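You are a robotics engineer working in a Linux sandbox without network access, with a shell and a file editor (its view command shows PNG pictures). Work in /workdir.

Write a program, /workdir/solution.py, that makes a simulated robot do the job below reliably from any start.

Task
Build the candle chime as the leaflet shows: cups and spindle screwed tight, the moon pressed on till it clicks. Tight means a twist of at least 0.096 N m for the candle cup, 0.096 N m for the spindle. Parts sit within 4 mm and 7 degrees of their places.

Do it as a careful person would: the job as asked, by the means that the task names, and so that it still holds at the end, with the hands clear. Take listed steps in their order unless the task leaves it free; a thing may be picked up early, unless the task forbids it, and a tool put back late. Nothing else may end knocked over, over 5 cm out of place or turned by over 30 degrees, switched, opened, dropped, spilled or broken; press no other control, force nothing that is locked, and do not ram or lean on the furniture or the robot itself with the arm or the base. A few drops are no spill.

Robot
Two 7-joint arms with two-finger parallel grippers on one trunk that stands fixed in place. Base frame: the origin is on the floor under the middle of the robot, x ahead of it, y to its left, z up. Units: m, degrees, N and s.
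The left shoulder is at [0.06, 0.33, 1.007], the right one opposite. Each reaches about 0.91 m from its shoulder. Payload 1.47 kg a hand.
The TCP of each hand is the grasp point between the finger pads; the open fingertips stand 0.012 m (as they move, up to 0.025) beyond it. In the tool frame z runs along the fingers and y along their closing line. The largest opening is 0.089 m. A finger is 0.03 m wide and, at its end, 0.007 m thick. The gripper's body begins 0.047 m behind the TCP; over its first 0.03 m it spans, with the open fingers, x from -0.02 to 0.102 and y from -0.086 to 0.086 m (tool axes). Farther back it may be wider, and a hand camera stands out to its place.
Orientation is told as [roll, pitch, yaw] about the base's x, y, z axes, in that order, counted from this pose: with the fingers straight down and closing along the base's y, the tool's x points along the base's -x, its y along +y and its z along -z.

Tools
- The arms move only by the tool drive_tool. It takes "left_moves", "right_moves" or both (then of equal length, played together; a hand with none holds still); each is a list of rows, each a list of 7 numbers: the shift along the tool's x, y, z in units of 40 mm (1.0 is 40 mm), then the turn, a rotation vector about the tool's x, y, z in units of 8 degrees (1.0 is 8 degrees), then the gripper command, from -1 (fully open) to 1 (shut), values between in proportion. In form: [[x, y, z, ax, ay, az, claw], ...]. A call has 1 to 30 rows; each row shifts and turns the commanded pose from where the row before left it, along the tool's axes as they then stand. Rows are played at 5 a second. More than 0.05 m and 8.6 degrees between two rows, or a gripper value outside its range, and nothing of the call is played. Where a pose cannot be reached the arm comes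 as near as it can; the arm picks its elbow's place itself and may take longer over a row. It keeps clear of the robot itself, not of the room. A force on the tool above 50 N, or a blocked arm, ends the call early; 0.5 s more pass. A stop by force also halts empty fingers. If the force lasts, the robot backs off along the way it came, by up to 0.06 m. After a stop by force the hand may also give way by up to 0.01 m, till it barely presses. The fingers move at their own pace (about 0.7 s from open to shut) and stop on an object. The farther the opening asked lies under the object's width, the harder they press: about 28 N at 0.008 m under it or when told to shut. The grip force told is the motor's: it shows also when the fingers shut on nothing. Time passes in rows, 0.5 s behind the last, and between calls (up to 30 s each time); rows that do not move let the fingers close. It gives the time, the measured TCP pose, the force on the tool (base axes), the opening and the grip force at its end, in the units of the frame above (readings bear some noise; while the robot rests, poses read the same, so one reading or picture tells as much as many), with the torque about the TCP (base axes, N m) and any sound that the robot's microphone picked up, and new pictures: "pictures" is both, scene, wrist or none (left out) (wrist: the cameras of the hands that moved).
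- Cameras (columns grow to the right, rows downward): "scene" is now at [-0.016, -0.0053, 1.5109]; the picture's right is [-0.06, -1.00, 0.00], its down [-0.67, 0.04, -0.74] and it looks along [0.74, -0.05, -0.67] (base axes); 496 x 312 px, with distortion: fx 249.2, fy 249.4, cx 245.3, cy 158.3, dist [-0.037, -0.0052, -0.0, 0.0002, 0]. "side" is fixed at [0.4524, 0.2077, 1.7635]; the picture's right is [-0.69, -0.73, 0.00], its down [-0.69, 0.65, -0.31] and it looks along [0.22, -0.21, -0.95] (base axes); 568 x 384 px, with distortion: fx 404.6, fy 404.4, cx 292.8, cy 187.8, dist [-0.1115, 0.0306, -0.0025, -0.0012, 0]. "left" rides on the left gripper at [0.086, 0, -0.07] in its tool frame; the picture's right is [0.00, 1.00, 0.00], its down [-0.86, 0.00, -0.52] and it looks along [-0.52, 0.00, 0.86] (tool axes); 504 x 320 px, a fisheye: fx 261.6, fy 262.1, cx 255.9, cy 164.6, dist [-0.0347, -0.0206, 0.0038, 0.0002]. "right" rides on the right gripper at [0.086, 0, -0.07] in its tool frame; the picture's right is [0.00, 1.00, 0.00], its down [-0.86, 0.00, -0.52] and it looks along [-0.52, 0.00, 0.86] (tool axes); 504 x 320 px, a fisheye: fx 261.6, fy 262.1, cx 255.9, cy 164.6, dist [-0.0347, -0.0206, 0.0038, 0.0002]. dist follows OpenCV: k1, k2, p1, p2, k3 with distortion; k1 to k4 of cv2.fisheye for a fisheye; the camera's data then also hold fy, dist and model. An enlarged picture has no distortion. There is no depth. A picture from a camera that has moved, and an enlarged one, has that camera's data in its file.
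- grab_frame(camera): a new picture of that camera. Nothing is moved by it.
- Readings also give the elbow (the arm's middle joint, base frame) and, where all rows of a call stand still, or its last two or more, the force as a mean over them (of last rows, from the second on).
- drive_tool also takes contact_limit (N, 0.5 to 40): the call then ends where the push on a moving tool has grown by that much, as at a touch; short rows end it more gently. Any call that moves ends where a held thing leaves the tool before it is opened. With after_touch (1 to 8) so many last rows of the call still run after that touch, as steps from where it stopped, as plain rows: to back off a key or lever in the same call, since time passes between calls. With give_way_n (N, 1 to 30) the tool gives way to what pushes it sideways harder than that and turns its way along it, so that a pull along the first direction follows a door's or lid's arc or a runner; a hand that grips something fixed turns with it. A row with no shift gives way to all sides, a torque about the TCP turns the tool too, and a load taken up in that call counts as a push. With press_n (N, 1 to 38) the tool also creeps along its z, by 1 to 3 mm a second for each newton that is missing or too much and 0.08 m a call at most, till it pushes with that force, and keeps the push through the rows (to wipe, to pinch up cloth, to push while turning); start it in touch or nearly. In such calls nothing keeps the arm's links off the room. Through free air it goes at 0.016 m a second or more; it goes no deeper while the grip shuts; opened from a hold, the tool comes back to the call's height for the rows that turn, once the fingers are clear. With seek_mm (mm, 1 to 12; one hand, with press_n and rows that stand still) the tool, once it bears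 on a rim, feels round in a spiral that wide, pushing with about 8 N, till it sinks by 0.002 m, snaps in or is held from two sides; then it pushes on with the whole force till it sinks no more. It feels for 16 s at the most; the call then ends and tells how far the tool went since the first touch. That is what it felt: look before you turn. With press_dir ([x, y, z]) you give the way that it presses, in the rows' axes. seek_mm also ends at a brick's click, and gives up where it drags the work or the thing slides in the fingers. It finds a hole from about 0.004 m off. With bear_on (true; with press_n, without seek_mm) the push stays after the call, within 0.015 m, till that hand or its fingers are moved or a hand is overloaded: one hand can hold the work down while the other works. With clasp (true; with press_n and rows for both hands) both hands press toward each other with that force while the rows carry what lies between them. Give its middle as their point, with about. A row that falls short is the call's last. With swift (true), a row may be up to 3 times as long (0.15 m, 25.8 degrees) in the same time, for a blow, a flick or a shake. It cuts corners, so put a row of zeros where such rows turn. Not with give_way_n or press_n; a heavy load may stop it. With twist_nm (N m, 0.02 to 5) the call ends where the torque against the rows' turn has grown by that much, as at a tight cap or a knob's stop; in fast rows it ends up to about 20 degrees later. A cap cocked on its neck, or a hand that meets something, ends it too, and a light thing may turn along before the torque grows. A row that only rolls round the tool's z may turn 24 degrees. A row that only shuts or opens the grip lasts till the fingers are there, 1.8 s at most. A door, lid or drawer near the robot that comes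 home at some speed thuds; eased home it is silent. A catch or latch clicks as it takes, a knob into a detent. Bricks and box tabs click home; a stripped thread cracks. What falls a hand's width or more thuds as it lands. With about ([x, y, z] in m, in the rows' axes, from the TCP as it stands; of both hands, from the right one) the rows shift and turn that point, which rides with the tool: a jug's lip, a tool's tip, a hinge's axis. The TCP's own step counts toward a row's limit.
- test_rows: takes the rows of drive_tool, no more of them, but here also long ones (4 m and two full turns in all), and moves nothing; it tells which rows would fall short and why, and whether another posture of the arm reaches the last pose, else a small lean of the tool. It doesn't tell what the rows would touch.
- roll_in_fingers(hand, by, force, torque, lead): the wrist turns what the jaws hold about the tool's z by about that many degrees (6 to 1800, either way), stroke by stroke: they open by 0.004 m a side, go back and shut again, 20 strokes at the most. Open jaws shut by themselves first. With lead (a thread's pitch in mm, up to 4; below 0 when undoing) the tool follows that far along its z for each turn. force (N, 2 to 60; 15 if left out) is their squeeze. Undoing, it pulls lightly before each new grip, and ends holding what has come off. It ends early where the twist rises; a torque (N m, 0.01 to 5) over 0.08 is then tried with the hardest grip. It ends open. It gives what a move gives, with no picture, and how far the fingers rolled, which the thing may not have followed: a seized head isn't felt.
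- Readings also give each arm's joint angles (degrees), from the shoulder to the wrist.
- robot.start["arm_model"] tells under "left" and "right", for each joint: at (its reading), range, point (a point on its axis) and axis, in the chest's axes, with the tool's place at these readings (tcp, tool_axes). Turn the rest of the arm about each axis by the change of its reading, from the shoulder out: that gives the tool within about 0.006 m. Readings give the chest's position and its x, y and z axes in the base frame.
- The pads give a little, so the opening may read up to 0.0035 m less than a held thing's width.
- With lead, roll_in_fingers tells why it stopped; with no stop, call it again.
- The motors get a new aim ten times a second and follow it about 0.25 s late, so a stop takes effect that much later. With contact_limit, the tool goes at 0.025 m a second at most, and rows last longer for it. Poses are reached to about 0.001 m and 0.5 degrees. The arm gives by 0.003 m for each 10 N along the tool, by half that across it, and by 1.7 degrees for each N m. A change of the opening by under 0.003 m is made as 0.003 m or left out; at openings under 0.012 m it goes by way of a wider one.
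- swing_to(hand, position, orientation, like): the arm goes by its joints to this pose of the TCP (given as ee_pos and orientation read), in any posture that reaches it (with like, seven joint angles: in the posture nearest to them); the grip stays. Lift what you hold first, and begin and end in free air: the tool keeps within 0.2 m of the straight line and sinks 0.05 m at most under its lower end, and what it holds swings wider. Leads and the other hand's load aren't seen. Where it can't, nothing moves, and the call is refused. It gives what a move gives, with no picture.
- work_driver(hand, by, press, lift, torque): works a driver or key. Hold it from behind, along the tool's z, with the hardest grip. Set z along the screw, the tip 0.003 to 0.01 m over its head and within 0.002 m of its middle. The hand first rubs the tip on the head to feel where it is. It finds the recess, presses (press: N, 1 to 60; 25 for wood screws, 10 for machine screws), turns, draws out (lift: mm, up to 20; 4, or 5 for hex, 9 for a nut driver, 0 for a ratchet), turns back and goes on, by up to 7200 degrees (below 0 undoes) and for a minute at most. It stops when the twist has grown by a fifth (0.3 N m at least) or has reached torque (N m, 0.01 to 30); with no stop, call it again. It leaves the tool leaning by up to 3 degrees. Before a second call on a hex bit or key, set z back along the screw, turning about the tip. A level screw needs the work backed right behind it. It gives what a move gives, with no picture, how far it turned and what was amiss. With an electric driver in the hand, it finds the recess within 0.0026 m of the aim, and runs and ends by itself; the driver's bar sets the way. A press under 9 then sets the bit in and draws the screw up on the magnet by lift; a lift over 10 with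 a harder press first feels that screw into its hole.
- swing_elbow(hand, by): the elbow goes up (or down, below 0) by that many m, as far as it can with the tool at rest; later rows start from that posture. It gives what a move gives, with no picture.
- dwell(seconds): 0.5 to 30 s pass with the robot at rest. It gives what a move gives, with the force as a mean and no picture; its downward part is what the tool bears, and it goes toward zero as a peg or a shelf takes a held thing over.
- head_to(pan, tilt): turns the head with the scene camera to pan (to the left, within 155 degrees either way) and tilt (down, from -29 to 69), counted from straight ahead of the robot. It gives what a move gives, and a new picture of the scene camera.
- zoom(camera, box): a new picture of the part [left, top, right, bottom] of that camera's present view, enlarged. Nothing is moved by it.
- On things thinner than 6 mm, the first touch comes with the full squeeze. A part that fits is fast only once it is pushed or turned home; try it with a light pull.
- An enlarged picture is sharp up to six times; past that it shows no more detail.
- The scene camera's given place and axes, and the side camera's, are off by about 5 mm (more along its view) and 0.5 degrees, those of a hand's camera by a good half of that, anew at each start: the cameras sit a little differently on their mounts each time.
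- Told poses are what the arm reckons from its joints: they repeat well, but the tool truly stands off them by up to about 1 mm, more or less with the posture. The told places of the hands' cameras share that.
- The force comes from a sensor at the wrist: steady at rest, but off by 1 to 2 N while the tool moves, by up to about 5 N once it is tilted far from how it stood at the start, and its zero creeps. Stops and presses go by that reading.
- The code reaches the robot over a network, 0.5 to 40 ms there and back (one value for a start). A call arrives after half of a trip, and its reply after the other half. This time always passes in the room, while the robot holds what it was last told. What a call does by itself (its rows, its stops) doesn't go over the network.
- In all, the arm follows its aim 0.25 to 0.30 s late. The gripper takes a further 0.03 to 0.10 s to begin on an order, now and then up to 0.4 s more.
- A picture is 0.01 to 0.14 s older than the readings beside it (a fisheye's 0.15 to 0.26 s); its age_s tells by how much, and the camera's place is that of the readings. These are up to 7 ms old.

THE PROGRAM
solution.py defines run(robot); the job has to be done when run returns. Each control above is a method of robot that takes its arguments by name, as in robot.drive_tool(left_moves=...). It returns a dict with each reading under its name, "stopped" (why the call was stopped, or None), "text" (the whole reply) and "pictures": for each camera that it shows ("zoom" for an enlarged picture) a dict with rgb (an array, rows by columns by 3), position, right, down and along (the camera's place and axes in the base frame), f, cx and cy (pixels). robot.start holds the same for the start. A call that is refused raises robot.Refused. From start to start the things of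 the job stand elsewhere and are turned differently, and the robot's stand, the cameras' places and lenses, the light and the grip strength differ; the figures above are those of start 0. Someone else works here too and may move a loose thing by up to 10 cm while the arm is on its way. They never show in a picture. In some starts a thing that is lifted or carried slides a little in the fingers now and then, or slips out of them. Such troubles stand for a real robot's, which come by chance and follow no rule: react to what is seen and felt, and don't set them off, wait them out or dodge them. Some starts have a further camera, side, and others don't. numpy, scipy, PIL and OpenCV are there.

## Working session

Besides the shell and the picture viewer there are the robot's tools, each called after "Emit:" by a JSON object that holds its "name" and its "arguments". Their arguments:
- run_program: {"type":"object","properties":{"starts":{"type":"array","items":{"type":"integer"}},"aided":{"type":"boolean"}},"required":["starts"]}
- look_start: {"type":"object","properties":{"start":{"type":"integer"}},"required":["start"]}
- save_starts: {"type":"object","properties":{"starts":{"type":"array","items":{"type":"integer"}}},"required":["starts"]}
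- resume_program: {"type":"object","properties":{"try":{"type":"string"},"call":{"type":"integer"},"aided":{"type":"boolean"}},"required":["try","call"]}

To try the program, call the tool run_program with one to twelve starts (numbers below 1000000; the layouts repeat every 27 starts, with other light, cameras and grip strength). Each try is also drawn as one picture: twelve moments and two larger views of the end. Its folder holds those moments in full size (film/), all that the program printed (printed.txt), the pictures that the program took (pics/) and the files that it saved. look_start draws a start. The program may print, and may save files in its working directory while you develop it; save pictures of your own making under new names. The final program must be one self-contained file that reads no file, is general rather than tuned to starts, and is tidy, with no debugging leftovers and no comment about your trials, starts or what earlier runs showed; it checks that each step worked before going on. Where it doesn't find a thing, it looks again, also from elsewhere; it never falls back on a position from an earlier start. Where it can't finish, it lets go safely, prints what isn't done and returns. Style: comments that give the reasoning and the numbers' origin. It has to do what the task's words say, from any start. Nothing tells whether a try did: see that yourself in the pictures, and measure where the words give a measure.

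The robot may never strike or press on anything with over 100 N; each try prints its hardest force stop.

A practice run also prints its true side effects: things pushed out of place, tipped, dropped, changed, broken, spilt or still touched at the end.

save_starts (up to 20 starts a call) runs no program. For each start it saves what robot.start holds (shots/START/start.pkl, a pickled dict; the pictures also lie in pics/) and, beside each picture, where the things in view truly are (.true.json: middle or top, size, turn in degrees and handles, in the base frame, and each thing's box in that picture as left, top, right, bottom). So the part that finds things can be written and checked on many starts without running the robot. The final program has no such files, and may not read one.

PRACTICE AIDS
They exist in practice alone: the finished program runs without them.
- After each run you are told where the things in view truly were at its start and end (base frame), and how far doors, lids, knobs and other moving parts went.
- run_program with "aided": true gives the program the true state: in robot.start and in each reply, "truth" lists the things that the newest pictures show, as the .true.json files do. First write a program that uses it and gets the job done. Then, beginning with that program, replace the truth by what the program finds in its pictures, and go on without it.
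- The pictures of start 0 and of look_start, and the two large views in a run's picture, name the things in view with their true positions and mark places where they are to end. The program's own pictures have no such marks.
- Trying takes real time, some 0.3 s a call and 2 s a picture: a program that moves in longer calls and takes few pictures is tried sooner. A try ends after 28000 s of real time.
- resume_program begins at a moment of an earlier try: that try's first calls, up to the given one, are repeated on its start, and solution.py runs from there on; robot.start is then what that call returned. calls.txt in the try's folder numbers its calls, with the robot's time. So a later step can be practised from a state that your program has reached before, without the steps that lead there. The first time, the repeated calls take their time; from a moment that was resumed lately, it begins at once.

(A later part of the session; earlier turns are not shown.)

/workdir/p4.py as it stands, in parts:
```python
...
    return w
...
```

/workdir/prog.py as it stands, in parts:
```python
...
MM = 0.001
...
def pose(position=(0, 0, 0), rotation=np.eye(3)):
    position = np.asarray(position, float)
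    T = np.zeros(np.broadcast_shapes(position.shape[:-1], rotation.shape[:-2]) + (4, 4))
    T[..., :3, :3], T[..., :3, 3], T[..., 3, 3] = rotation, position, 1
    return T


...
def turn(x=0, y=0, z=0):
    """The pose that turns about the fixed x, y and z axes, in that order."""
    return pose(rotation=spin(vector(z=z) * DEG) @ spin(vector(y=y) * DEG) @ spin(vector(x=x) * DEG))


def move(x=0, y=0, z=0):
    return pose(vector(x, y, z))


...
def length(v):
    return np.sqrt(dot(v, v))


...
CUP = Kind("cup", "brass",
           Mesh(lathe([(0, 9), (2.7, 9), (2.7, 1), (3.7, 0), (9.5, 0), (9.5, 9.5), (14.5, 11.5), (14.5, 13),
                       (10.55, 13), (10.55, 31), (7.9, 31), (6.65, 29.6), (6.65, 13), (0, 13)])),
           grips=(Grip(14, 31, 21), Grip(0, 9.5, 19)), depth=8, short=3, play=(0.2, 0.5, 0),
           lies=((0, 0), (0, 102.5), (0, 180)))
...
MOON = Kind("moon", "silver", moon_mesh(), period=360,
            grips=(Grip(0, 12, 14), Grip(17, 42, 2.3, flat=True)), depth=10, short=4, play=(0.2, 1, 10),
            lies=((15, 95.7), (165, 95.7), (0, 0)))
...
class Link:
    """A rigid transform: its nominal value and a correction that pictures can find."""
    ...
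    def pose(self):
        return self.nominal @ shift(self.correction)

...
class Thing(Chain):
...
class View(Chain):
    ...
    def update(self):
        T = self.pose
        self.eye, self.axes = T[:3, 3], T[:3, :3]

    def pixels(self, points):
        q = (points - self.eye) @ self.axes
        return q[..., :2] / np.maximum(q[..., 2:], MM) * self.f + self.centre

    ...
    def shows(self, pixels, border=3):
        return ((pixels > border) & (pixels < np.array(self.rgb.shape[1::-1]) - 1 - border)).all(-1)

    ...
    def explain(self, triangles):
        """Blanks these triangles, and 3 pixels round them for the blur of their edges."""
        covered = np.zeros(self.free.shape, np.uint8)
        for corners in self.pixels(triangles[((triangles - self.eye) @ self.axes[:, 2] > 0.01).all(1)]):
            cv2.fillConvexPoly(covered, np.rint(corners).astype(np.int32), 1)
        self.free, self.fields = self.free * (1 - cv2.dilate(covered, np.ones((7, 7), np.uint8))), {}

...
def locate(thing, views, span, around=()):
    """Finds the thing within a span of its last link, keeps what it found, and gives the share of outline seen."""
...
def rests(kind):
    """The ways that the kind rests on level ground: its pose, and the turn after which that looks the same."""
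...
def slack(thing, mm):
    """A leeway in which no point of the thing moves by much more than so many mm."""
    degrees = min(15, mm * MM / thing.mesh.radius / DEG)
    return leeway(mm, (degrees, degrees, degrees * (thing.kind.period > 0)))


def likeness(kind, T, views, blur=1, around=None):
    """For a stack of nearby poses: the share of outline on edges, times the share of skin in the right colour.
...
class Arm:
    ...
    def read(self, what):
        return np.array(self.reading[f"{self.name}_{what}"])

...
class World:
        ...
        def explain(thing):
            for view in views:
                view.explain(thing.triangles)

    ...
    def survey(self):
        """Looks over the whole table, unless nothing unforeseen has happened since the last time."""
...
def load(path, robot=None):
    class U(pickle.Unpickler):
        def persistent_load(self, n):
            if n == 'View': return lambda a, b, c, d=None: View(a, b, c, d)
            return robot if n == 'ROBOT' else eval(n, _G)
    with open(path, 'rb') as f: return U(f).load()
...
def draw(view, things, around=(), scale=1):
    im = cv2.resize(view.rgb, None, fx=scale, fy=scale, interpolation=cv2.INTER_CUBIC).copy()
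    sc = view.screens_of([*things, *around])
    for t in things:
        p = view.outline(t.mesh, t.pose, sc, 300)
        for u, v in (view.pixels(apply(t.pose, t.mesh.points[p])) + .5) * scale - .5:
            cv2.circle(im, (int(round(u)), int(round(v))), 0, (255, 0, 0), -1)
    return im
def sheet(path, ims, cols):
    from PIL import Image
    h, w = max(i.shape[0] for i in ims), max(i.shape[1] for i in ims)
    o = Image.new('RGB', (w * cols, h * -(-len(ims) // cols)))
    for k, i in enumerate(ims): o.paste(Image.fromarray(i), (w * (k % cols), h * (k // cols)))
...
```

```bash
            arm.set_fingers(arm.plan.opening, arc(0))
        return arm, False

    def align(self, seat, spun=0):
        """Turns a part that sits loose on the spindle till it points as on the leaflet."""
        for _ in range(6):
            degrees = wrap(spun - seat.spun)
            if abs(degrees) < 3:
                return
            arm, sweep = self.grasp(seat, degrees)
            angles = np.linspace(0, sweep, int(abs(sweep) / 5) + 2)[1:]
            arm.squeeze(seat.pose @ turn(z=angles) @ arm.plan.hold, rest=1)
            seat.set(seat.height, bearing((inverse(seat.home) @ arm.told @ inverse(arm.plan.hold))[:3, 0]))
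            arm.withdraw()
            self.measure(seat, [self.picture(arm, seat)])
        raise Trouble(f"the {seat.kind.name} does not turn into place")

    def press(self, seat):
        """Presses the moon down till it clicks, with the side of the shut fingers: that is level, so it pushes straight."""
        self.survey()
        space = self.space([seat.middle], without=[seat])
        top = np.ptp(seat.mesh.skin[:, 2])

        def tool(headings, height):
            return pose((seat.home @ move(z=top + height))[:3, 3] + 15 * MM * UP) @ tool_axes(headings, 90) @ move(z=-8 * MM)

        # Across the crescent, lest its edge get between the fingers.
        headings = np.arange(-120, 120, 3.0)
        along = 4 * np.cos((headings - bearing(seat.pose[:3, 0])) * DEG) ** 8
        costs = np.array([ease(arm, tool(headings, 0), 0, space, 10 * MM) + along for arm in self.arms])
        if costs.min() >= FORBIDDEN:
            raise Trouble(f"no hand can press the {seat.kind.name}")
        arm, heading = self.arms[costs.min(1).argmin()], headings[costs.min(0).argmin()]
        over = tool(heading, seat.height + HOVER)
        self.make_way(arm, np.array([over, over @ move(z=-STAND_OFF)]), 0)
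        arm.set_fingers(0)
        self.travel(arm, over @ move(z=-STAND_OFF))
        self.measure(seat, [self.picture(arm, seat, 0.04)])
        arm.slide(tool(heading, seat.height + HOVER), 10 * MM)
        free = arm.feel(seat.middle)[0]
        arm.slide(tool(heading, -2 * MM), 2 * MM, contact_limit=3)
        heard = "click" in arm.reading["text"]
        # The arm gives 1 mm for about 7 N, so 15 steps are more than the catch and the hardest press take.
        for _ in range(15):
            force = (arm.feel(seat.middle, [move(z=-0.5 * MM) @ arm.aim, move(z=-MM) @ arm.aim])[0] - free)
            note(self.robot, 'press', arm.told[:3, 3] / MM, force, arm.reading['text'].count('click'))
            heard |= "click" in arm.reading["text"]
            if heard or force[2] > HARDEST_PRESS:
                break
        arm.slide(move(z=HOVER) @ arm.aim, 3 * MM)
        arm.slide(arm.aim @ move(z=-STAND_OFF), 10 * MM, rest=SETTLE)
        if not heard:
            raise Trouble(f"the {seat.kind.name} does not click")
        seat.set(0, seat.spun)
        self.glance(arm, seat)

    # ---- the whole

    def prepare(self):
        for arm in self.arms:
            arm.slide(move(z=max(0, arm.home[2, 3] - arm.aim[2, 3])) @ arm.aim)
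            arm.swing_home()
        self.calibrate()
        self.survey()

    def steps(self):
        """The leaflet's steps in its order. Heights are those of each seat over its parent's underside."""
        cups = [Seat(CUP, self.base, x, y, 8) for x, y in STUDS]
        column = Seat(COLUMN, self.base, z=8)
        bar, spindle = Seat(BAR, column, z=119.6, turned_by=90), Seat(SPINDLE, column, z=124.1)
        # The carrier first points an arm at the robot: turned as on the leaflet, its far eye is out of reach.
        carrier, moon = Seat(CARRIER, spindle, z=72, turned_by=-150), Seat(MOON, spindle, z=112, turned_by=90)
        strikers = [Seat(STRIKER, carrier, 78 * np.cos(eye * DEG), 78 * np.sin(eye * DEG), -53) for eye in EYES]
        return [*((step, cup) for cup in cups for step in (self.fit, self.screw)),
                (self.fit, column), (self.fit, bar), (self.fit, spindle), (self.screw, spindle),
                *((self.fit, Seat(CANDLE, cup, z=13)) for cup in cups),
                *((self.fit, Seat(BELL, bar, x, z=6.8)) for x in (-52, 52)),
                (self.fit, carrier), *((self.fit, striker) for striker in strikers), (self.align, carrier, 60),
                (self.fit, Seat(VANE, spindle, z=88)), (self.fit, moon), (self.align, moon), (self.press, moon)]

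    def persist(self, step, *arguments):
        """Does the step; after trouble, frees the hands, looks at the table anew and does it again."""
        for tries in range(1, TRIES + 1):
            try:
                self.free_hands()
                return step(*arguments)
            except (Trouble, self.robot.Refused) as trouble:
                self.surveyed = False
                note(self.robot, 'TROUBLE', trouble)
                if tries == TRIES:
                    raise
                print(f"{trouble}: trying again")
EOF
python - <<'EOF'
s=open('/workdir/dev.py').read()
a=s.index("def note(robot"); b=s.index("def draw(")
s=s[:a]+'''JOB = None
def note(robot, *a, views=None, things=None, plan=None):
    if plan:
        p = plan; T = p.path[[0, -1]] @ p.hold
        a += (p.arm.name, 'w', p.grip.width, 'cost %.1f lean %.0f' % (p.cost, np.arctan2(p.hold[2, 0], -p.hold[2, 2]) / DEG), 'head', wrap(bearing(T[:, :3, 1]) + 90).round(), 'centre', (p.centre / MM).round(1), 'op %.0f' % p.opening)
    print('##', *a, file=robot.log if robot else None)
    if a[0] == 'TROUBLE': print('call', robot.n, end=' ')
    if views and robot:
        others = [t for t in JOB.things if t not in things]
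        sheet('v%04d_%s.jpg' % (robot.n, a[0]), [draw(v, things, others) for v in views], len(views))
        save('m%04d.pk' % robot.n, (JOB, views, things))
'''+s[b:]
a=s.index("def instrument(")
s=s[:a]+'''STOP_AFTER, SKIP = 99, ()
def dev_run(robot, checkpoint=None):
    import traceback
    global JOB
    robot, wall = Spy(robot), _time.time()
    try:
        if checkpoint:
            job, steps = load(checkpoint, robot); robot.n = int(checkpoint[:-3].rsplit('_', 1)[1]); JOB = job
        else:
            JOB = job = Job(robot); job.persist(job.prepare)
            steps = [(s[0].__name__, *s[1:]) for s in job.steps() if s[1].kind not in SKIP][:STOP_AFTER]
        while steps:
            note(robot, '========', steps[0][0], steps[0][1].kind.name, 't', robot.t, 'wall', round(_time.time() - wall)); save('c%02d_%d.pk' % (len(steps), robot.n), (job, steps))
            job.persist(getattr(job, steps[0][0]), *steps[0][1:]); steps.pop(0)
        for arm in job.arms: job.go_home(arm)
    except Exception: print(traceback.format_exc()[-700:])
    print('built', len(JOB.built), 't', robot.t, 'calls', robot.n, 'wall', round(_time.time() - wall))
'''
s=s.replace("    o.save(path)","    o.save(path, quality=92)")
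open('/workdir/dev.py','w').write(s)
EOF
cat > p4.py <<'EOF'
from prog import *
import sys,time,os
KINDS=[k for k in os.environ.get('K','').split(',') if k]
def world(f):
    w=load(f+'/world.pk'); w.__class__=Job; w.surveyed=True; w.refuted=[]
    for a in w.arms: a.plan=None
    for t in w.things: t.sunk=t.kind.sunk if getattr(t,'stand',None) else 0
    return w
if __name__=='__main__':
  for f in sys.argv[1:]:
    w=world(f); print(f)
    for step,s,*_ in w.steps():
        if step!=w.fit: continue
        t=min((t for t in w.loose if t.kind is s.kind),key=lambda t:t.middle[0] if t.sunk else length(t.middle-s.middle))
        if s.kind.name in KINDS and (s.kind is not CUP or t.pose[2,2]<.9):
            t0=time.time(); print(s.kind.name,(t.middle/MM).round(),'axis',t.pose[:3,2])
            ps=w.plans_for(t,s); print('  =>',len(ps),'%.0fs'%(time.time()-t0), *([(ps[0].path[-1][:3,3]/MM).round(),[(ps[0].path[-1]@p.hold)[:3,2] for p in ps]] if len(ps)==2 else []),flush=True)
        w.loose.remove(t); w.built.append(s)
EOF
./build.sh exp.py; sed -E 's/ (cand|stri|vane|star|colu|bell|spin)[^,]*,//g' o1.txt | cut -c1-200 | tail -8; export OMP_NUM_THREADS=1; (K=moon,cup python p4.py runs/016_start{27,28,29,31} > o1.txt 2>&1 &  K=moon,cup python p4.py runs/016_start{32,36,39,40} > o2.txt 2>&1; wait); cat o1.txt o2.txt
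```

```text
016_start36 52 s 19 [np.float64(0.3), np.float64(0.32)] clutter 266 0  cup 0.52, cup 0.51 e63, cup 0.49, cup 0.36 e2, moon 0.21 t92 (551 -398),
016_start38 48 s 19 [np.float64(0.29), np.float64(0.32)] clutter 263 0  cup 0.40, cup 0.40, cup 0.35, cup 0.34 e201, moon 0.27 t4 (787 -369),
016_start39 70 s 19 [np.float64(0.27), np.float64(0.33)] clutter 263 0  cup 0.48, cup 0.37, cup 0.31, cup 0.19 t12 e193, moon 0.33 t94 (759 -324),
016_start40 98 s 19 [np.float64(0.28), np.float64(0.31)] clutter 263 0  cup 0.40, cup 0.39, cup 0.35, cup 0.16 t14 e92, moon 0.16 t95 (693 -433),
017_start54 57 s 19 [np.float64(0.32), np.float64(0.34)] clutter 262 0  cup 0.51 e223, cup 0.42, cup 0.36, cup 0.33, moon 0.41 t96 (642 -248),
017_start55 96 s 19 [np.float64(0.31), np.float64(0.32)] clutter 265 0  cup 0.55, cup 0.50 e131, cup 0.46, cup 0.42, moon 0.24 (786 -370),
017_start59 56 s 19 [np.float64(0.3), np.float64(0.32)] clutter 263 0  cup 0.51, cup 0.49, cup 0.42 e199, cup 0.37, moon 0.24 t94 (736 -359),
017_start63 50 s 19 [np.float64(0.3), np.float64(0.28)] clutter 268 0  cup 0.51 e62, cup 0.51, cup 0.46, cup 0.37 e2, moon 0.21 t93 (550 -398),
runs/016_start27
moon [ 641. -248.  752.] axis [-0.92 -0.38 -0.06]
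## plan moon right w 14 cost 6.7 lean -38 head [  22. -100.] centre [0.  0.  5.3] op 22
## plan moon right w 14 cost 2.9 lean 88 head [-157. -157.] centre [0.  0.  7.8] op 27
## plan moon left w 2.3 cost 1.2 lean 66 head [-90. -90.] centre [-7.1  0.  32.9] op 14
  => 2 40s [ 557. -167.  811.] [array([ 0.22,  0.88, -0.42]), array([ 0.38, -0.07, -0.92])]
runs/016_start28
moon [ 787. -369.  768.] axis [ 0.03 -0.04  1.  ]
## plan moon right w 14 cost 3.9 lean 27 head [-61.  54.] centre [0.  0.  8.3] op 23
  => 1 24s
runs/016_start29
moon [ 578. -279.  753.] axis [-0.94  0.34 -0.05]
## plan moon left w 14 cost 5.6 lean -27 head [-20. 172.] centre [0.  0.  4.9] op 22
  => 1 26s
runs/016_start31
moon [ 739. -377.  756.] axis [0.99 0.11 0.05]
## plan moon
## plan moon
## plan moon
## plan moon
## plan moon
  => 0 52s
runs/016_start32
moon [ 739. -358.  752.] axis [ 1.    0.05 -0.08]
## plan moon
## plan moon
## plan moon
## plan moon
## plan moon
  => 0 49s
runs/016_start36
moon [ 552. -399.  754.] axis [ 0.72  0.7  -0.05]
## plan moon
## plan moon right w 14 cost 2.1 lean 58 head [44. 44.] centre [0.  0.  5.1] op 28
## plan moon left w 2.3 cost 2.5 lean 40 head [-27. -27.] centre [-6.3  0.  35.9] op 16
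  => 2 42s [631. 116. 833.] [array([ 0.84, -0.04, -0.54]), array([-0.07, -0.9 , -0.43])]
runs/016_start39
moon [ 759. -324.  753.] axis [ 0.11  0.99 -0.08]
## plan moon
## plan moon
## plan moon
## plan moon
## plan moon
  => 0 44s
runs/016_start40
moon [ 694. -434.  754.] axis [ 0.98  0.17 -0.09]
## plan moon
## plan moon
## plan moon
## plan moon
## plan moon
  => 0 53s
```

```bash
cd /workdir; cat > v10.py <<'EOF'
from prog import *
import sys
def crop(v,things,p,r=.05,size=260):
    im=draw(v,things,scale=1) if things else v.rgb; c=v.pixels(p); s=r*v.f/length(p-v.eye)
    M=np.array([[size/2/s,0,size/2-c[0]*size/2/s],[0,size/2/s,size/2-c[1]*size/2/s]])
    return cv2.warpAffine(im,M,(size,size),flags=cv2.INTER_CUBIC)
ims=[]
for f,kind in ((31,MOON),(32,MOON),(39,MOON),(40,MOON),(39,CUP),(40,CUP)):
    w0,views,tr=load('runs/016_start%d/survey.pk'%f); w=load('runs/016_start%d/world.pk'%f)
    t=min((t for t in w.loose if t.kind is kind),key=lambda t:t.score); print(f,t.middle/MM,t.pose[:3,2], w.stands[0].pose[:3,3]/MM, [x for x in tr if 'cup' in x['name'] and length(t.middle-x['centre'])<.03])
    vs=[v for v in views[3:] if v.shows(v.pixels(t.middle))][:2]
    ims.append([crop(v,[],t.middle) for v in (vs+views[:1])[:2]])
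sheet('o.png',[i[0] for i in ims]+[i[1] for i in ims],6)
EOF
python v10.py
```

```text
31 [ 738.82 -377.13  755.97] [0.99 0.11 0.05] [ 642.45 -374.58  747.83] []
32 [ 738.56 -358.11  751.65] [ 1.    0.05 -0.08] [ 642.8  -374.5   745.88] []
39 [ 759.32 -324.27  753.14] [ 0.11  0.99 -0.08] [ 643.75 -325.    746.73] []
40 [ 693.65 -433.64  753.63] [ 0.98  0.17 -0.09] [ 643.26 -474.67  747.28] []
39 [ 514.66 -252.47  749.08] [0.03 0.22 0.97] [ 643.75 -325.    746.73] []
40 [ 507.12 -391.97  748.82] [0.17 0.18 0.97] [ 643.26 -474.67  747.28] []
```

View /workdir/o.png

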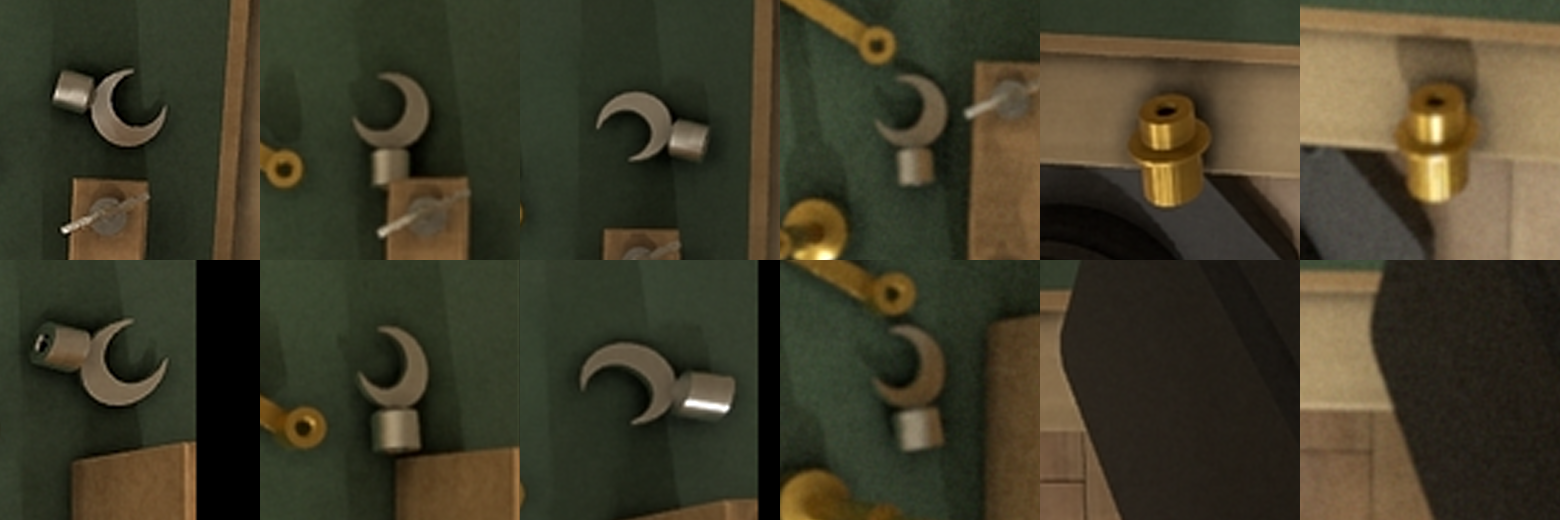

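```bash
cd /workdir; python - <<'EOF'
def sub(p, *pairs):
    s=open(p).read()
    for a,b in pairs:
        assert s.count(a)==1, (p, a, s.count(a))
        s=s.replace(a,b)
    open(p,'w').write(s)
open('sub.py','w').write('''def sub(p, *pairs):
    s=open(p).read()
    for a,b in pairs:
        assert s.count(a)==1, (p, a, s.count(a))
        s=s.replace(a,b)
    open(p,'w').write(s)
def between(p, a, b, new):
    s=open(p).read(); i=s.index(a); j=s.index(b,i) if b else len(s)
    open(p,'w').write(s[:i]+new+s[j:])
''')
EOF
cat > d7.py <<'EOF'
from prog import *
w0,views,tr=load('runs/016_start39/survey.pk'); w=load('runs/016_start39/world.pk')
p=np.array([.515,-.252,.75])
for v in views: print(v.rgb.shape, round(v.f/length(p-v.eye)*MM,2), v.shows(v.pixels(p)))
for c,vs in zip((w.head,*[a.camera for a in w.arms]),(views[:3],views[3:5],views[5:])):
    for v in vs: v.palette=c.palette
w0.head.mount.correction=w.head.mount.correction
for v in views: v.update(); v.explain(v.screens)
ims=[]
for rest,_ in rests(CUP):
  for yaw in (-90,90):
    t=Thing(CUP,[Link(move(.512,-.252,.74)@turn(z=yaw)@rest)])
    sh=locate(t,views,slack(t,8)); print(t.middle/MM,t.pose[:3,2],round(sh,2),likeness(CUP,t.pose[None],views,around=[]))
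    from v10 import crop
    vs=[v for v in views if v.shows(v.pixels(p))]
    ims.append([crop(v,[t],p,.035,200) for v in (vs[0],vs[-2])])
sheet('o.png',[i[0] for i in ims]+[i[1] for i in ims],6)
EOF
sed -i 's/^ims=\[\]/if __name__!="__main__": sys.argv=[]\nims=[]/; s/^for f,kind in ((31/for f,kind in () if not sys.argv else ((31/; s/^sheet(/if ims: sheet(/' v10.py; python d7.py
```

```text
(312, 496, 3) 0.89 False
(312, 496, 3) 0.89 True
(312, 496, 3) 0.88 True
(504, 504, 3) 0.55 False
(504, 504, 3) 0.69 False
(504, 504, 3) 0.93 True
(504, 504, 3) 0.9 True
[ 513.98 -253.21  746.17] [0.18 0.3  0.94] 0.58 [0.21]
[ 513.57 -253.32  745.78] [0.21 0.33 0.92] 0.59 [0.2]
[ 508.92 -253.04  750.17] [-0.98 -0.09 -0.2 ] 0.78 [0.33]
[ 511.7  -252.07  748.2 ] [ 0.98  0.08 -0.18] 0.61 [0.22]
[ 514.2  -253.03  743.83] [-0.19 -0.09 -0.98] 0.54 [0.13]
[ 514.47 -253.    743.65] [-0.16 -0.07 -0.98] 0.54 [0.13]
```

View /workdir/o.png

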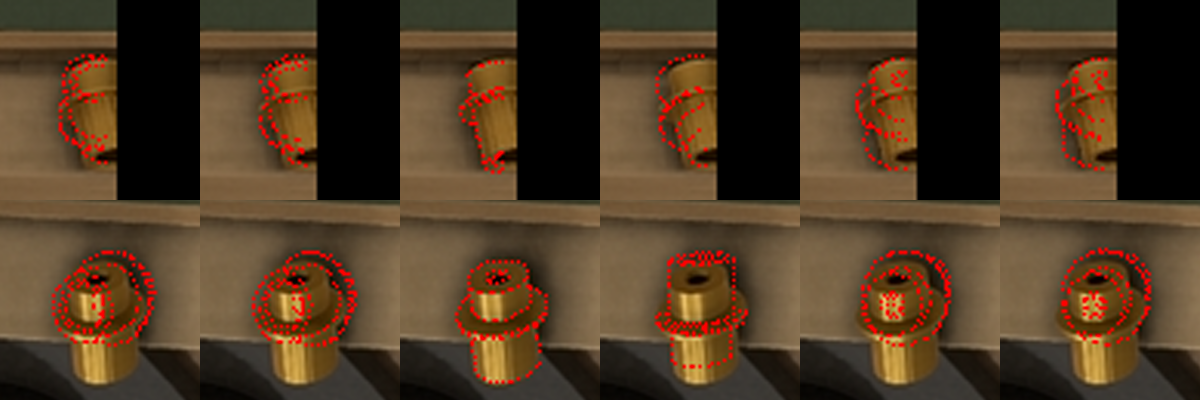

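```bash
cd /workdir; ls; wc -l src/*; cat build.sh exp.py; cat src/a_geometry.py src/b_kit.py
```

```text
build.sh
d1.py
d2.py
d3.py
d4.py
d5.py
d6.py
d6b.py
d7.py
dev.py
dimfit.py
ex.py
exp.py
geo.py
lib0.py
lib1.py
m180.py
models.py
mont.py
o.png
o1.txt
o2.txt
p1.py
p2.py
p3.py
p4.py
pics
prog.py
prog_bg.py
runs
shots
showtruth.py
solution.py
src
src_v4
start0
sub.py
t1.py
t2.py
t3.py
t4.py
t5.py
v1.py
v10.py
v2.py
v3.py
v4.pk
v4.py
v5.py
v6.py
v7.py
v8.py
v9.py
   231 src/a_geometry.py
   141 src/b_kit.py
   396 src/c_vision.py
   293 src/d_arm.py
   280 src/e_world.py
   173 src/f_plan.py
   476 src/g_job.py
  1990 total
#!/bin/bash
# build.sh [experiment file]: prog.py = the program + harness; solution.py = that + the experiment, or the program alone
cd /workdir; cat src/[a-z]_*.py dev.py > prog.py
if [ -n "$1" ]; then cat prog.py "$1" > solution.py; else cat src/[a-z]_*.py > solution.py; fi
SKIP = (CUP, CANDLE, MOON)
def run(robot): dev_run(robot)
"""Builds the candle chime of the leaflet with two arms.

The program knows the kit's shapes but no places. It finds every part by
matching its outline to the cameras' pictures, searches a grip that is free
both where the part lies and where it goes, and measures part and seat together
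with both hand cameras just before each joint is made. Joints are made under a
force limit and checked afterwards.

Lengths are in m (shapes in mm), angles in degrees unless said otherwise. Poses
are 4 x 4 matrices in the robot's base frame; most functions take stacks of them.
"""
import itertools
from dataclasses import dataclass
from functools import cached_property

import cv2
import numpy as np
from scipy.sparse.csgraph import dijkstra
from scipy.spatial import KDTree
from scipy.spatial.transform import Rotation

MM = 0.001
DEG = np.pi / 180
UP = np.array([0.0, 0.0, 1.0])
FORBIDDEN = 10      # a cost from here up marks what must not be done
RANDOM = np.random.default_rng(0)


class Trouble(Exception):
    """A step did not work; the message says what was seen or felt."""


# ------------------------------------------------------------------ geometry

def pose(position=(0, 0, 0), rotation=np.eye(3)):
    position = np.asarray(position, float)
    T = np.zeros(np.broadcast_shapes(position.shape[:-1], rotation.shape[:-2]) + (4, 4))
    T[..., :3, :3], T[..., :3, 3], T[..., 3, 3] = rotation, position, 1
    return T


def vector(x=0, y=0, z=0):
    return np.stack(np.broadcast_arrays(x, y, z), -1).astype(float)


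def spin(rotvec):
    """Rotation matrices of rotation vectors (radians)."""
    return Rotation.from_rotvec(rotvec.reshape(-1, 3)).as_matrix().reshape(rotvec.shape + (3,))


def turn(x=0, y=0, z=0):
    """The pose that turns about the fixed x, y and z axes, in that order."""
    return pose(rotation=spin(vector(z=z) * DEG) @ spin(vector(y=y) * DEG) @ spin(vector(x=x) * DEG))


def move(x=0, y=0, z=0):
    return pose(vector(x, y, z))


def shift(x):
    """The pose of a correction: a translation and a rotation vector."""
    return pose(x[..., :3], spin(x[..., 3:]))


def inverse(T):
    R = np.swapaxes(T[..., :3, :3], -1, -2)
    return pose(-(R @ T[..., :3, 3:])[..., 0], R)


def apply(T, points):
    return points @ np.swapaxes(T[..., :3, :3], -1, -2) + T[..., None, :3, 3]


def dot(a, b):
    return (a * b).sum(-1)


def length(v):
    return np.sqrt(dot(v, v))


def unit(v):
    return v / (length(v)[..., None] + 1e-12)


def angle(a, b):
    return np.arccos(np.clip(dot(unit(a), unit(b)), -1, 1)) / DEG


def angle_about(axis, a, b):
    """The signed angle from a to b, both at right angles to the axis."""
    return np.arctan2(dot(np.cross(a, b), axis), dot(a, b)) / DEG


def bearing(v):
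    return np.arctan2(v[..., 1], v[..., 0]) / DEG


def wrap(degrees, period=360):
    return (degrees + period / 2) % period - period / 2


def rotvec(T):
    return Rotation.from_matrix(T[..., :3, :3]).as_rotvec()


def apart(A, B):
    """Distance and angle between poses."""
    cosine = ((A[..., :3, :3] * B[..., :3, :3]).sum((-1, -2)) - 1) / 2
    return length(A[..., :3, 3] - B[..., :3, 3]), np.arccos(np.clip(cosine, -1, 1)) / DEG


def line(A, B, step, degrees=8.0):
    """Evenly spaced poses from just after A to B."""
    distance, twist = apart(A, B)
    count = max(1, int(np.ceil(max(distance / step, twist / degrees) - 1e-6)))
    t = np.arange(1, count + 1)[:, None] / count
    return pose(A[:3, 3] + t * (B[:3, 3] - A[:3, 3]), A[:3, :3] @ spin(t * rotvec(inverse(A) @ B)))


def thinned(points, cell):
    """One of the points in each cube; the cubes' size may differ from point to point."""
    cell = np.broadcast_to(cell, len(points))
    index = np.floor(points / cell[:, None]).astype(np.int64) @ [1, 1 << 14, 1 << 28]
    return points[np.unique(index + ((cell * 1e4).astype(np.int64) << 44), return_index=True)[1]]


def grid(*axes):
    return np.stack(np.meshgrid(*axes, indexing="ij"), -1).reshape(-1, len(axes))


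def around(middle, half):
    """The middles of the faces of a box."""
    return middle + np.vstack([np.eye(3), -np.eye(3)]) * half


def search(cost, low, high, first=1500, batch=250, rounds=8, keep=25, seeds=()):
    """Minimises cost(rows of parameters, bar) in a box by a small evolution strategy.

    The costs here have many valleys and hard walls, so it starts from random
    samples and then varies the best, at step sizes from coarse to fine. A cost
    need not be worked out exactly once it is known to lie above the bar.
    Gives the best parameters and their cost.
    """
    low, high = np.array(low, float), np.array(high, float)
    best = np.vstack([RANDOM.uniform(low, high, (first, len(low))), *seeds])
    costs = cost(best, np.inf)
    for _ in range(rounds):
        order = np.argsort(costs)[:keep]
        best, costs = best[order], costs[order]
        size = 10 ** RANDOM.uniform(-2.3, -0.5, (batch, 1)) * (RANDOM.random((batch, len(low))) < 0.6)
        parents = best[(RANDOM.random(batch) ** 2 * len(best)).astype(int)]
        trial = np.clip(parents + size * (high - low) * RANDOM.normal(size=size.shape), low, high)
        best, costs = np.vstack([best, trial]), np.r_[costs, cost(trial, costs[-1])]
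    return best[costs.argmin()], costs.min()


# -------------------------------------------------------------------- shapes
# A solid is a "loft": a stack of closed rings with equally many corners, in mm.

def lathe(profile, at=(0, 0), sides=36):
    """A round solid from its (radius, height) profile."""
    a = np.arange(sides) * 2 * np.pi / sides
    return np.array([vector(at[0] + r * np.cos(a), at[1] + r * np.sin(a), z) for r, z in profile])


def prism(profile, at=(0, 0)):
    """A solid with rectangular rings from its (half length, half width, height) profile."""
    corners = np.array([(1, 1), (-1, 1), (-1, -1), (1, -1)])
    return np.array([vector(*(at + corners * (x, y)).T, z) for x, y, z in profile])


def square(profile):
    return prism([(half, half, z) for half, z in profile])


def box(x, y, bottom, top, at=(0, 0)):
    return prism([(0, 0, bottom), (x, y, bottom), (x, y, top), (0, 0, top)], at)


def plate(outline, thickness, middle):
    """A flat solid in the x-z plane whose whole outline is seen from its middle."""
    x, z = np.transpose(outline)
    return np.array([vector(middle[0] + k * (x - middle[0]), side * thickness / 2, middle[1] + k * (z - middle[1]))
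                     for k, side in ((0, -1), (1, -1), (1, 1), (0, 1))])


def turned(loft, **angles):
    return loft @ turn(**angles)[:3, :3].T


class Mesh:
    """Solids as triangles (for hiding), edges (for outlines) and a skin of points (for clearance)."""

    def __init__(self, *lofts):
        self.lofts = lofts
        triangles, edges, skin = [], [], []
        for loft in lofts:
            rings = loft * MM
            ahead = np.roll(rings, -1, 1)
            a, b, c, d = rings[:-1], ahead[:-1], ahead[1:], rings[1:]
            normal = np.cross(c - a, d - b)
            if dot(normal, a + b + c + d - 4 * rings.mean((0, 1))).sum() < 0:
                normal, b, d = -normal, d, b
            normal = unit(normal)
            triangles += [np.stack(corners, 2).reshape(-1, 3, 3) for corners in ((a, b, c), (a, c, d))]
            edges.append(np.stack([rings[1:-1], ahead[1:-1], normal[:-1], normal[1:]], 2).reshape(-1, 4, 3))
            edges.append(np.stack([rings[:-1], rings[1:], np.roll(normal, 1, 1), normal], 2).reshape(-1, 4, 3))
            for p, q, r, s in np.stack([a, b, c, d], 2).reshape(-1, 4, 3):
                u, v = (np.linspace(0, 1, 2 + int(max(length(e), length(f)) / (1.5 * MM)))[:, None]
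                        for e, f in ((q - p, r - s), (s - p, r - q)))
                skin.append(((1 - v[:, None]) * (p + u * (q - p)) + v[:, None] * (s + u * (r - s))).reshape(-1, 3))
        triangles = np.concatenate(triangles)
        self.triangles = triangles[length(np.cross(*np.diff(triangles, axis=1).swapaxes(0, 1))) > 1e-12]
        self.skin = thinned(np.concatenate(skin), 2 * MM)
        self.middle = (self.skin.min(0) + self.skin.max(0)) / 2
        self.radius = length(self.skin - self.middle).max()

        # Every edge between two differently facing faces is cut into pieces of 1 mm at most.
        start, end, left, right = np.concatenate(edges).swapaxes(0, 1)
        pieces = np.ceil(length(end - start) / MM - 1e-6).astype(int) * (dot(left, right) < 0.9999)
        i = np.repeat(np.arange(len(pieces)), pieces)
        self.along = (end - start)[i] / pieces[i, None]
        self.points = start[i] + self.along * (np.arange(len(i)) - (np.cumsum(pieces) - pieces)[i] + 0.5)[:, None]
        self.left, self.right = left[i], right[i]
        self.sharp = dot(self.left, self.right) < np.cos(30 * DEG)

    def edges_from(self, eye):
        """The pieces that show as lines from the eye: the silhouette and sharp edges in front."""
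        left, right = dot(self.left, eye - self.points) > 0, dot(self.right, eye - self.points) > 0
        return np.flatnonzero((left != right) | (self.sharp & left))


# ------------------------------------------------------------------- the kit
# Sizes are in mm, measured on close pictures of the parts. A part's frame has
# its origin in the middle of its underside and z up, as it sits in the chime.

@dataclass(frozen=True)
class Grip:
    """A stretch of a part, along z, that the pads may close on (mm)."""
    low: float
    high: float
    width: float
    flat: bool = False      # two faces across the part's y; else a round stretch
    at: float = 0           # where a round stretch's axis lies along the part's x

    def points(self, mesh):
        """Where the pads can bear, seen along their closing line."""
        if not self.flat:
            return vector(self.at, 0, np.linspace(self.low, self.high, 40)) * MM
        x, y, z = mesh.skin.T / MM
        return mesh.skin[(abs(y - self.width / 2) < 0.3) & (z >= self.low) & (z <= self.high)] * (1, 0, 1)


@dataclass(eq=False)
class Kind:
    name: str
    colour: str
    mesh: Mesh
    period: float = 0       # it looks the same after this turn about z; 0 if round
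    grips: tuple = ()       # a thread is tightened by the first
    depth: float = 0        # mm from first meeting its seat to sitting home
    short: float = 0        # mm of that which a thread or a catch holds back
    play: tuple = ()        # of the joint: mm sideways, degrees of tilt, degrees of spin
    lies: tuple = ((0, 0),)  # its ways to rest on a table: (spin, tilt) pairs
    holder: Mesh = None     # what it first stands on or in, in the part's frame
    raised: float = 0       # mm that this holder keeps it over the mat
    sunk: float = 0         # mm that it must rise to be out of this holder


def base_mesh():
    rounded = [(82 + 2 * np.cos(a), 6 + 2 * np.sin(a)) for a in np.linspace(0, np.pi / 2, 5)]
    studs = [lathe([(2.6, 8), (2.6, 15), (2, 16), (0, 16)], at, 18) for at in STUDS]
    socket = square([(13, 8), (13, 29), (12, 30), (7.85, 30), (6.35, 28.5), (6.35, 8), (0, 8)])
    return Mesh(lathe([(0, 0), (83, 0), (84, 1), *rounded, (0, 8)], sides=120), socket, *studs)


def column_mesh():
    rings = [corner for z in (30, 36, 101.5, 107.5) for corner in ((7.5, z - 2), (8.2, z), (7.5, z + 2))]
    return Mesh(square([(0, 0), (6, 0), (6, 24), (0, 24)]),
                lathe([(0, 24), (7.5, 24), *rings, (7.5, 113.6), (11, 116.6), (11, 119.6), (0, 119.6)]),
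                square([(5, 119.6), (5, 122.7), (4, 124), (0, 124)]),
                lathe([(2.8, 124), (2.8, 133.8), (2.2, 135), (0, 135)], sides=18))


def bar_mesh():
    posts = [lathe([(5, 4.5), (5, 22), (1.9, 22), (1.9, 31.6), (0.6, 34), (0, 34)], (x, 0), 24) for x in (-52, 52)]
    return Mesh(prism([(5.3, 5.3, 0), (62, 10, 0), (62, 10, 4.5), (5.3, 5.3, 4.5), (5.3, 5.3, 0)]), *posts)


def carrier_mesh():
    eye = lathe([(2.2, 0), (6.5, 0), (6.5, 10), (3.3, 10), (2.2, 8.8), (2.2, 0)], (78, 0), 24)
    spokes = [turned(solid, z=a) for a in EYES for solid in (eye, box(32.5, 4, 0, 2, (39.5, 0)))]
    return Mesh(lathe([(2.65, 0), (8, 0), (8, 16), (2.65, 16), (2.65, 0)]), *spokes)


def striker_mesh():
    a, r = np.arange(10) * 36 * DEG, np.tile([15, 7.3], 5)
    return Mesh(lathe([(0, 0), (1.75, 0), (1.75, 63), (6, 63), (6, 66), (1.75, 66), (1.75, 75), (0, 75)], sides=24),
                plate(np.c_[r * np.sin(a), 80.6 + r * np.cos(a)], 2, (0, 80.6)))


def vane_mesh():
    blade = plate([(7, -2.1), (50, -11.1), (54, -7.9), (54, 7.9), (50, 11.1), (7, 2.1)], 1, (30, 0))
    blades = [turned(turned(blade, x=112) + (0, 0, 5.5), z=a) for a in range(0, 360, 45)]
    return Mesh(lathe([(2.65, 0), (8, 0), (8, 21), (2.65, 21), (2.65, 0)]), *blades)


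def moon_mesh():
    # The crescent is a disc less a smaller one; its opening faces 30 degrees over +x.
    back, hollow = (np.exp(1j * DEG * np.linspace(30 + horn, 390 - horn, 25)) for horn in (42, 60))
    back, hollow = 28j + 14 * back, 28j + 4.8 * np.exp(30j * DEG) + 10.15 * hollow
    crescent = np.stack([vector(rim.real, y, rim.imag)
                         for rim, y in ((back, -1.15), (back, 1.15), (hollow, 1.15), (hollow, -1.15))], 1)
    return Mesh(lathe([(0, 10), (2.5, 10), (2.5, 1), (3.4, 0), (7, 0), (7, 12.1), (2, 15), (0, 15)]), crescent)


STUDS = np.array([(1, 1), (1, -1), (-1, 1), (-1, -1)]) * 60 / np.sqrt(2)
EYES = (90, 210, 330)
PEG = Mesh(lathe([(0, -12), (7, -12), (7, 0), (0, 0)]))

BASE = Kind("base", "brass", base_mesh(), period=90)
CUP = Kind("cup", "brass",
           Mesh(lathe([(0, 9), (2.7, 9), (2.7, 1), (3.7, 0), (9.5, 0), (9.5, 9.5), (14.5, 11.5), (14.5, 13),
                       (10.55, 13), (10.55, 31), (7.9, 31), (6.65, 29.6), (6.65, 13), (0, 13)])),
           grips=(Grip(14, 31, 21), Grip(0, 9.5, 19)), depth=8, short=3, play=(0.2, 0.5, 0),
           lies=((0, 0), (0, 102.5), (0, 180)))
COLUMN = Kind("column", "brass", column_mesh(), period=90,
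              grips=(Grip(40, 98, 15),), depth=22, play=(0.2, 0.6, 1.5), lies=((0, 0), (0, 87.6)),
              holder=Mesh(square([(0, -2), (17, -2), (17, 17), (7, 17), (7, 0), (0, 0)])), raised=2, sunk=17)
BAR = Kind("bell bar", "brass", bar_mesh(), period=180,
           grips=(Grip(0, 4.5, 20, flat=True), Grip(5.5, 22, 10, at=52), Grip(5.5, 22, 10, at=-52)),
           depth=15.4, play=(0.3, 0.5, 2), lies=((0, 0), (0, 90), (0, 163)),
           holder=Mesh(*[box(4, 15, -10, 0, (x, 0)) for x in (-40, 40)]), raised=10)
SPINDLE = Kind("spindle", "brass",
               Mesh(lathe([(0, 12), (2.9, 12), (2.9, 1), (3.9, 0), (12, 0), (12, 15), (4.85, 19), (4.85, 72),
                           (2.43, 72), (2.43, 119.6), (0.8, 122), (0, 122)])),
               grips=(Grip(0, 15, 24), Grip(21, 72, 9.7)), depth=10.9, short=6.5,
               play=(0.2, 0.3, 0), lies=((0, 0), (0, 95.2)))
CANDLE = Kind("candle", "other",
              Mesh(lathe([(0, 0), (6.15, 0), (6.15, 88), (2, 95), (0.5, 95), (0.5, 100), (0, 100)])),
              grips=(Grip(0, 88, 12.3),), depth=18, play=(0.4, 2, 0), lies=((0, 0), (0, 90)), raised=2, sunk=17)
BELL = Kind("bell", "silver",
            Mesh(lathe([(0, 15), (8, 14.5), (16, 8), (16.5, 0), (17.8, 0), (17.8, 5.85), (17.36, 10.1),
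                        (14.6, 13.5), (8.26, 16.4), (2.5, 16.9), (2.5, 15.2), (0, 15.2)])),
            grips=(Grip(0, 9, 35.5),), depth=27.2, play=(0.5, 2, 0), lies=((0, 0), (0, 20), (0, 180)))
CARRIER = Kind("star carrier", "brass", carrier_mesh(), period=120,
               grips=(Grip(2, 16, 16),), depth=50, play=(0.2, 0.8, 10), lies=((0, 0), (0, 180)),
               holder=PEG, raised=12, sunk=16)
STRIKER = Kind("striker", "silver", striker_mesh(), period=180,
               grips=(Grip(70, 96, 2, flat=True), Grip(0, 62, 3.5)), depth=63, play=(0.4, 1.5, 10),
               lies=((0, 86),), raised=4, sunk=63)
VANE = Kind("vane wheel", "brass", vane_mesh(), period=45,
            grips=(Grip(7, 21, 16),), depth=34, play=(0.2, 0.8, 10), lies=((0, 0), (0, 165)),
            holder=PEG, raised=12, sunk=21)
MOON = Kind("moon", "silver", moon_mesh(), period=360,
            grips=(Grip(0, 12, 14), Grip(17, 42, 2.3, flat=True)), depth=10, short=4, play=(0.2, 1, 10),
            lies=((15, 95.7), (165, 95.7), (0, 0)))

# Candles and strikers first stand in rows in wooden stands: kind and place along the stand.
RACK = Kind("candle rack", "wood", Mesh(box(91, 16, 0, 19)), period=180)
BLOCK = Kind("striker block", "wood", Mesh(prism([(0, 0, 0), (72, 12, 0), (72, 12, 66), (71, 11, 67), (0, 0, 67)])),
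             period=180)
SLOTS = {BLOCK: (STRIKER, (-60, 0, 60)), RACK: (CANDLE, (-75, -25, 25, 75))}

# How many there are of each; in the order of the search, large before small, since a small part fits into a large one.
COUNTS = {VANE: 1, CARRIER: 1, BAR: 1, COLUMN: 1, SPINDLE: 1, CANDLE: 4, STRIKER: 3, CUP: 4, BELL: 2, MOON: 1}

# The kit lies on a board with a green mat; the tray's origin is in the middle of the mat's top.
MAT_HEIGHT, TRAY_HALF = 9 * MM, np.array([164, 379]) * MM
TRAY = Kind("tray", "mat", Mesh(prism([(164, 379, -9), (164, 379, -1), (158, 373, -1), (158, 373, 0), (156, 371, 0)])))
PLATE = (84 * MM, 8 * MM)   # the base plate's radius and height
```

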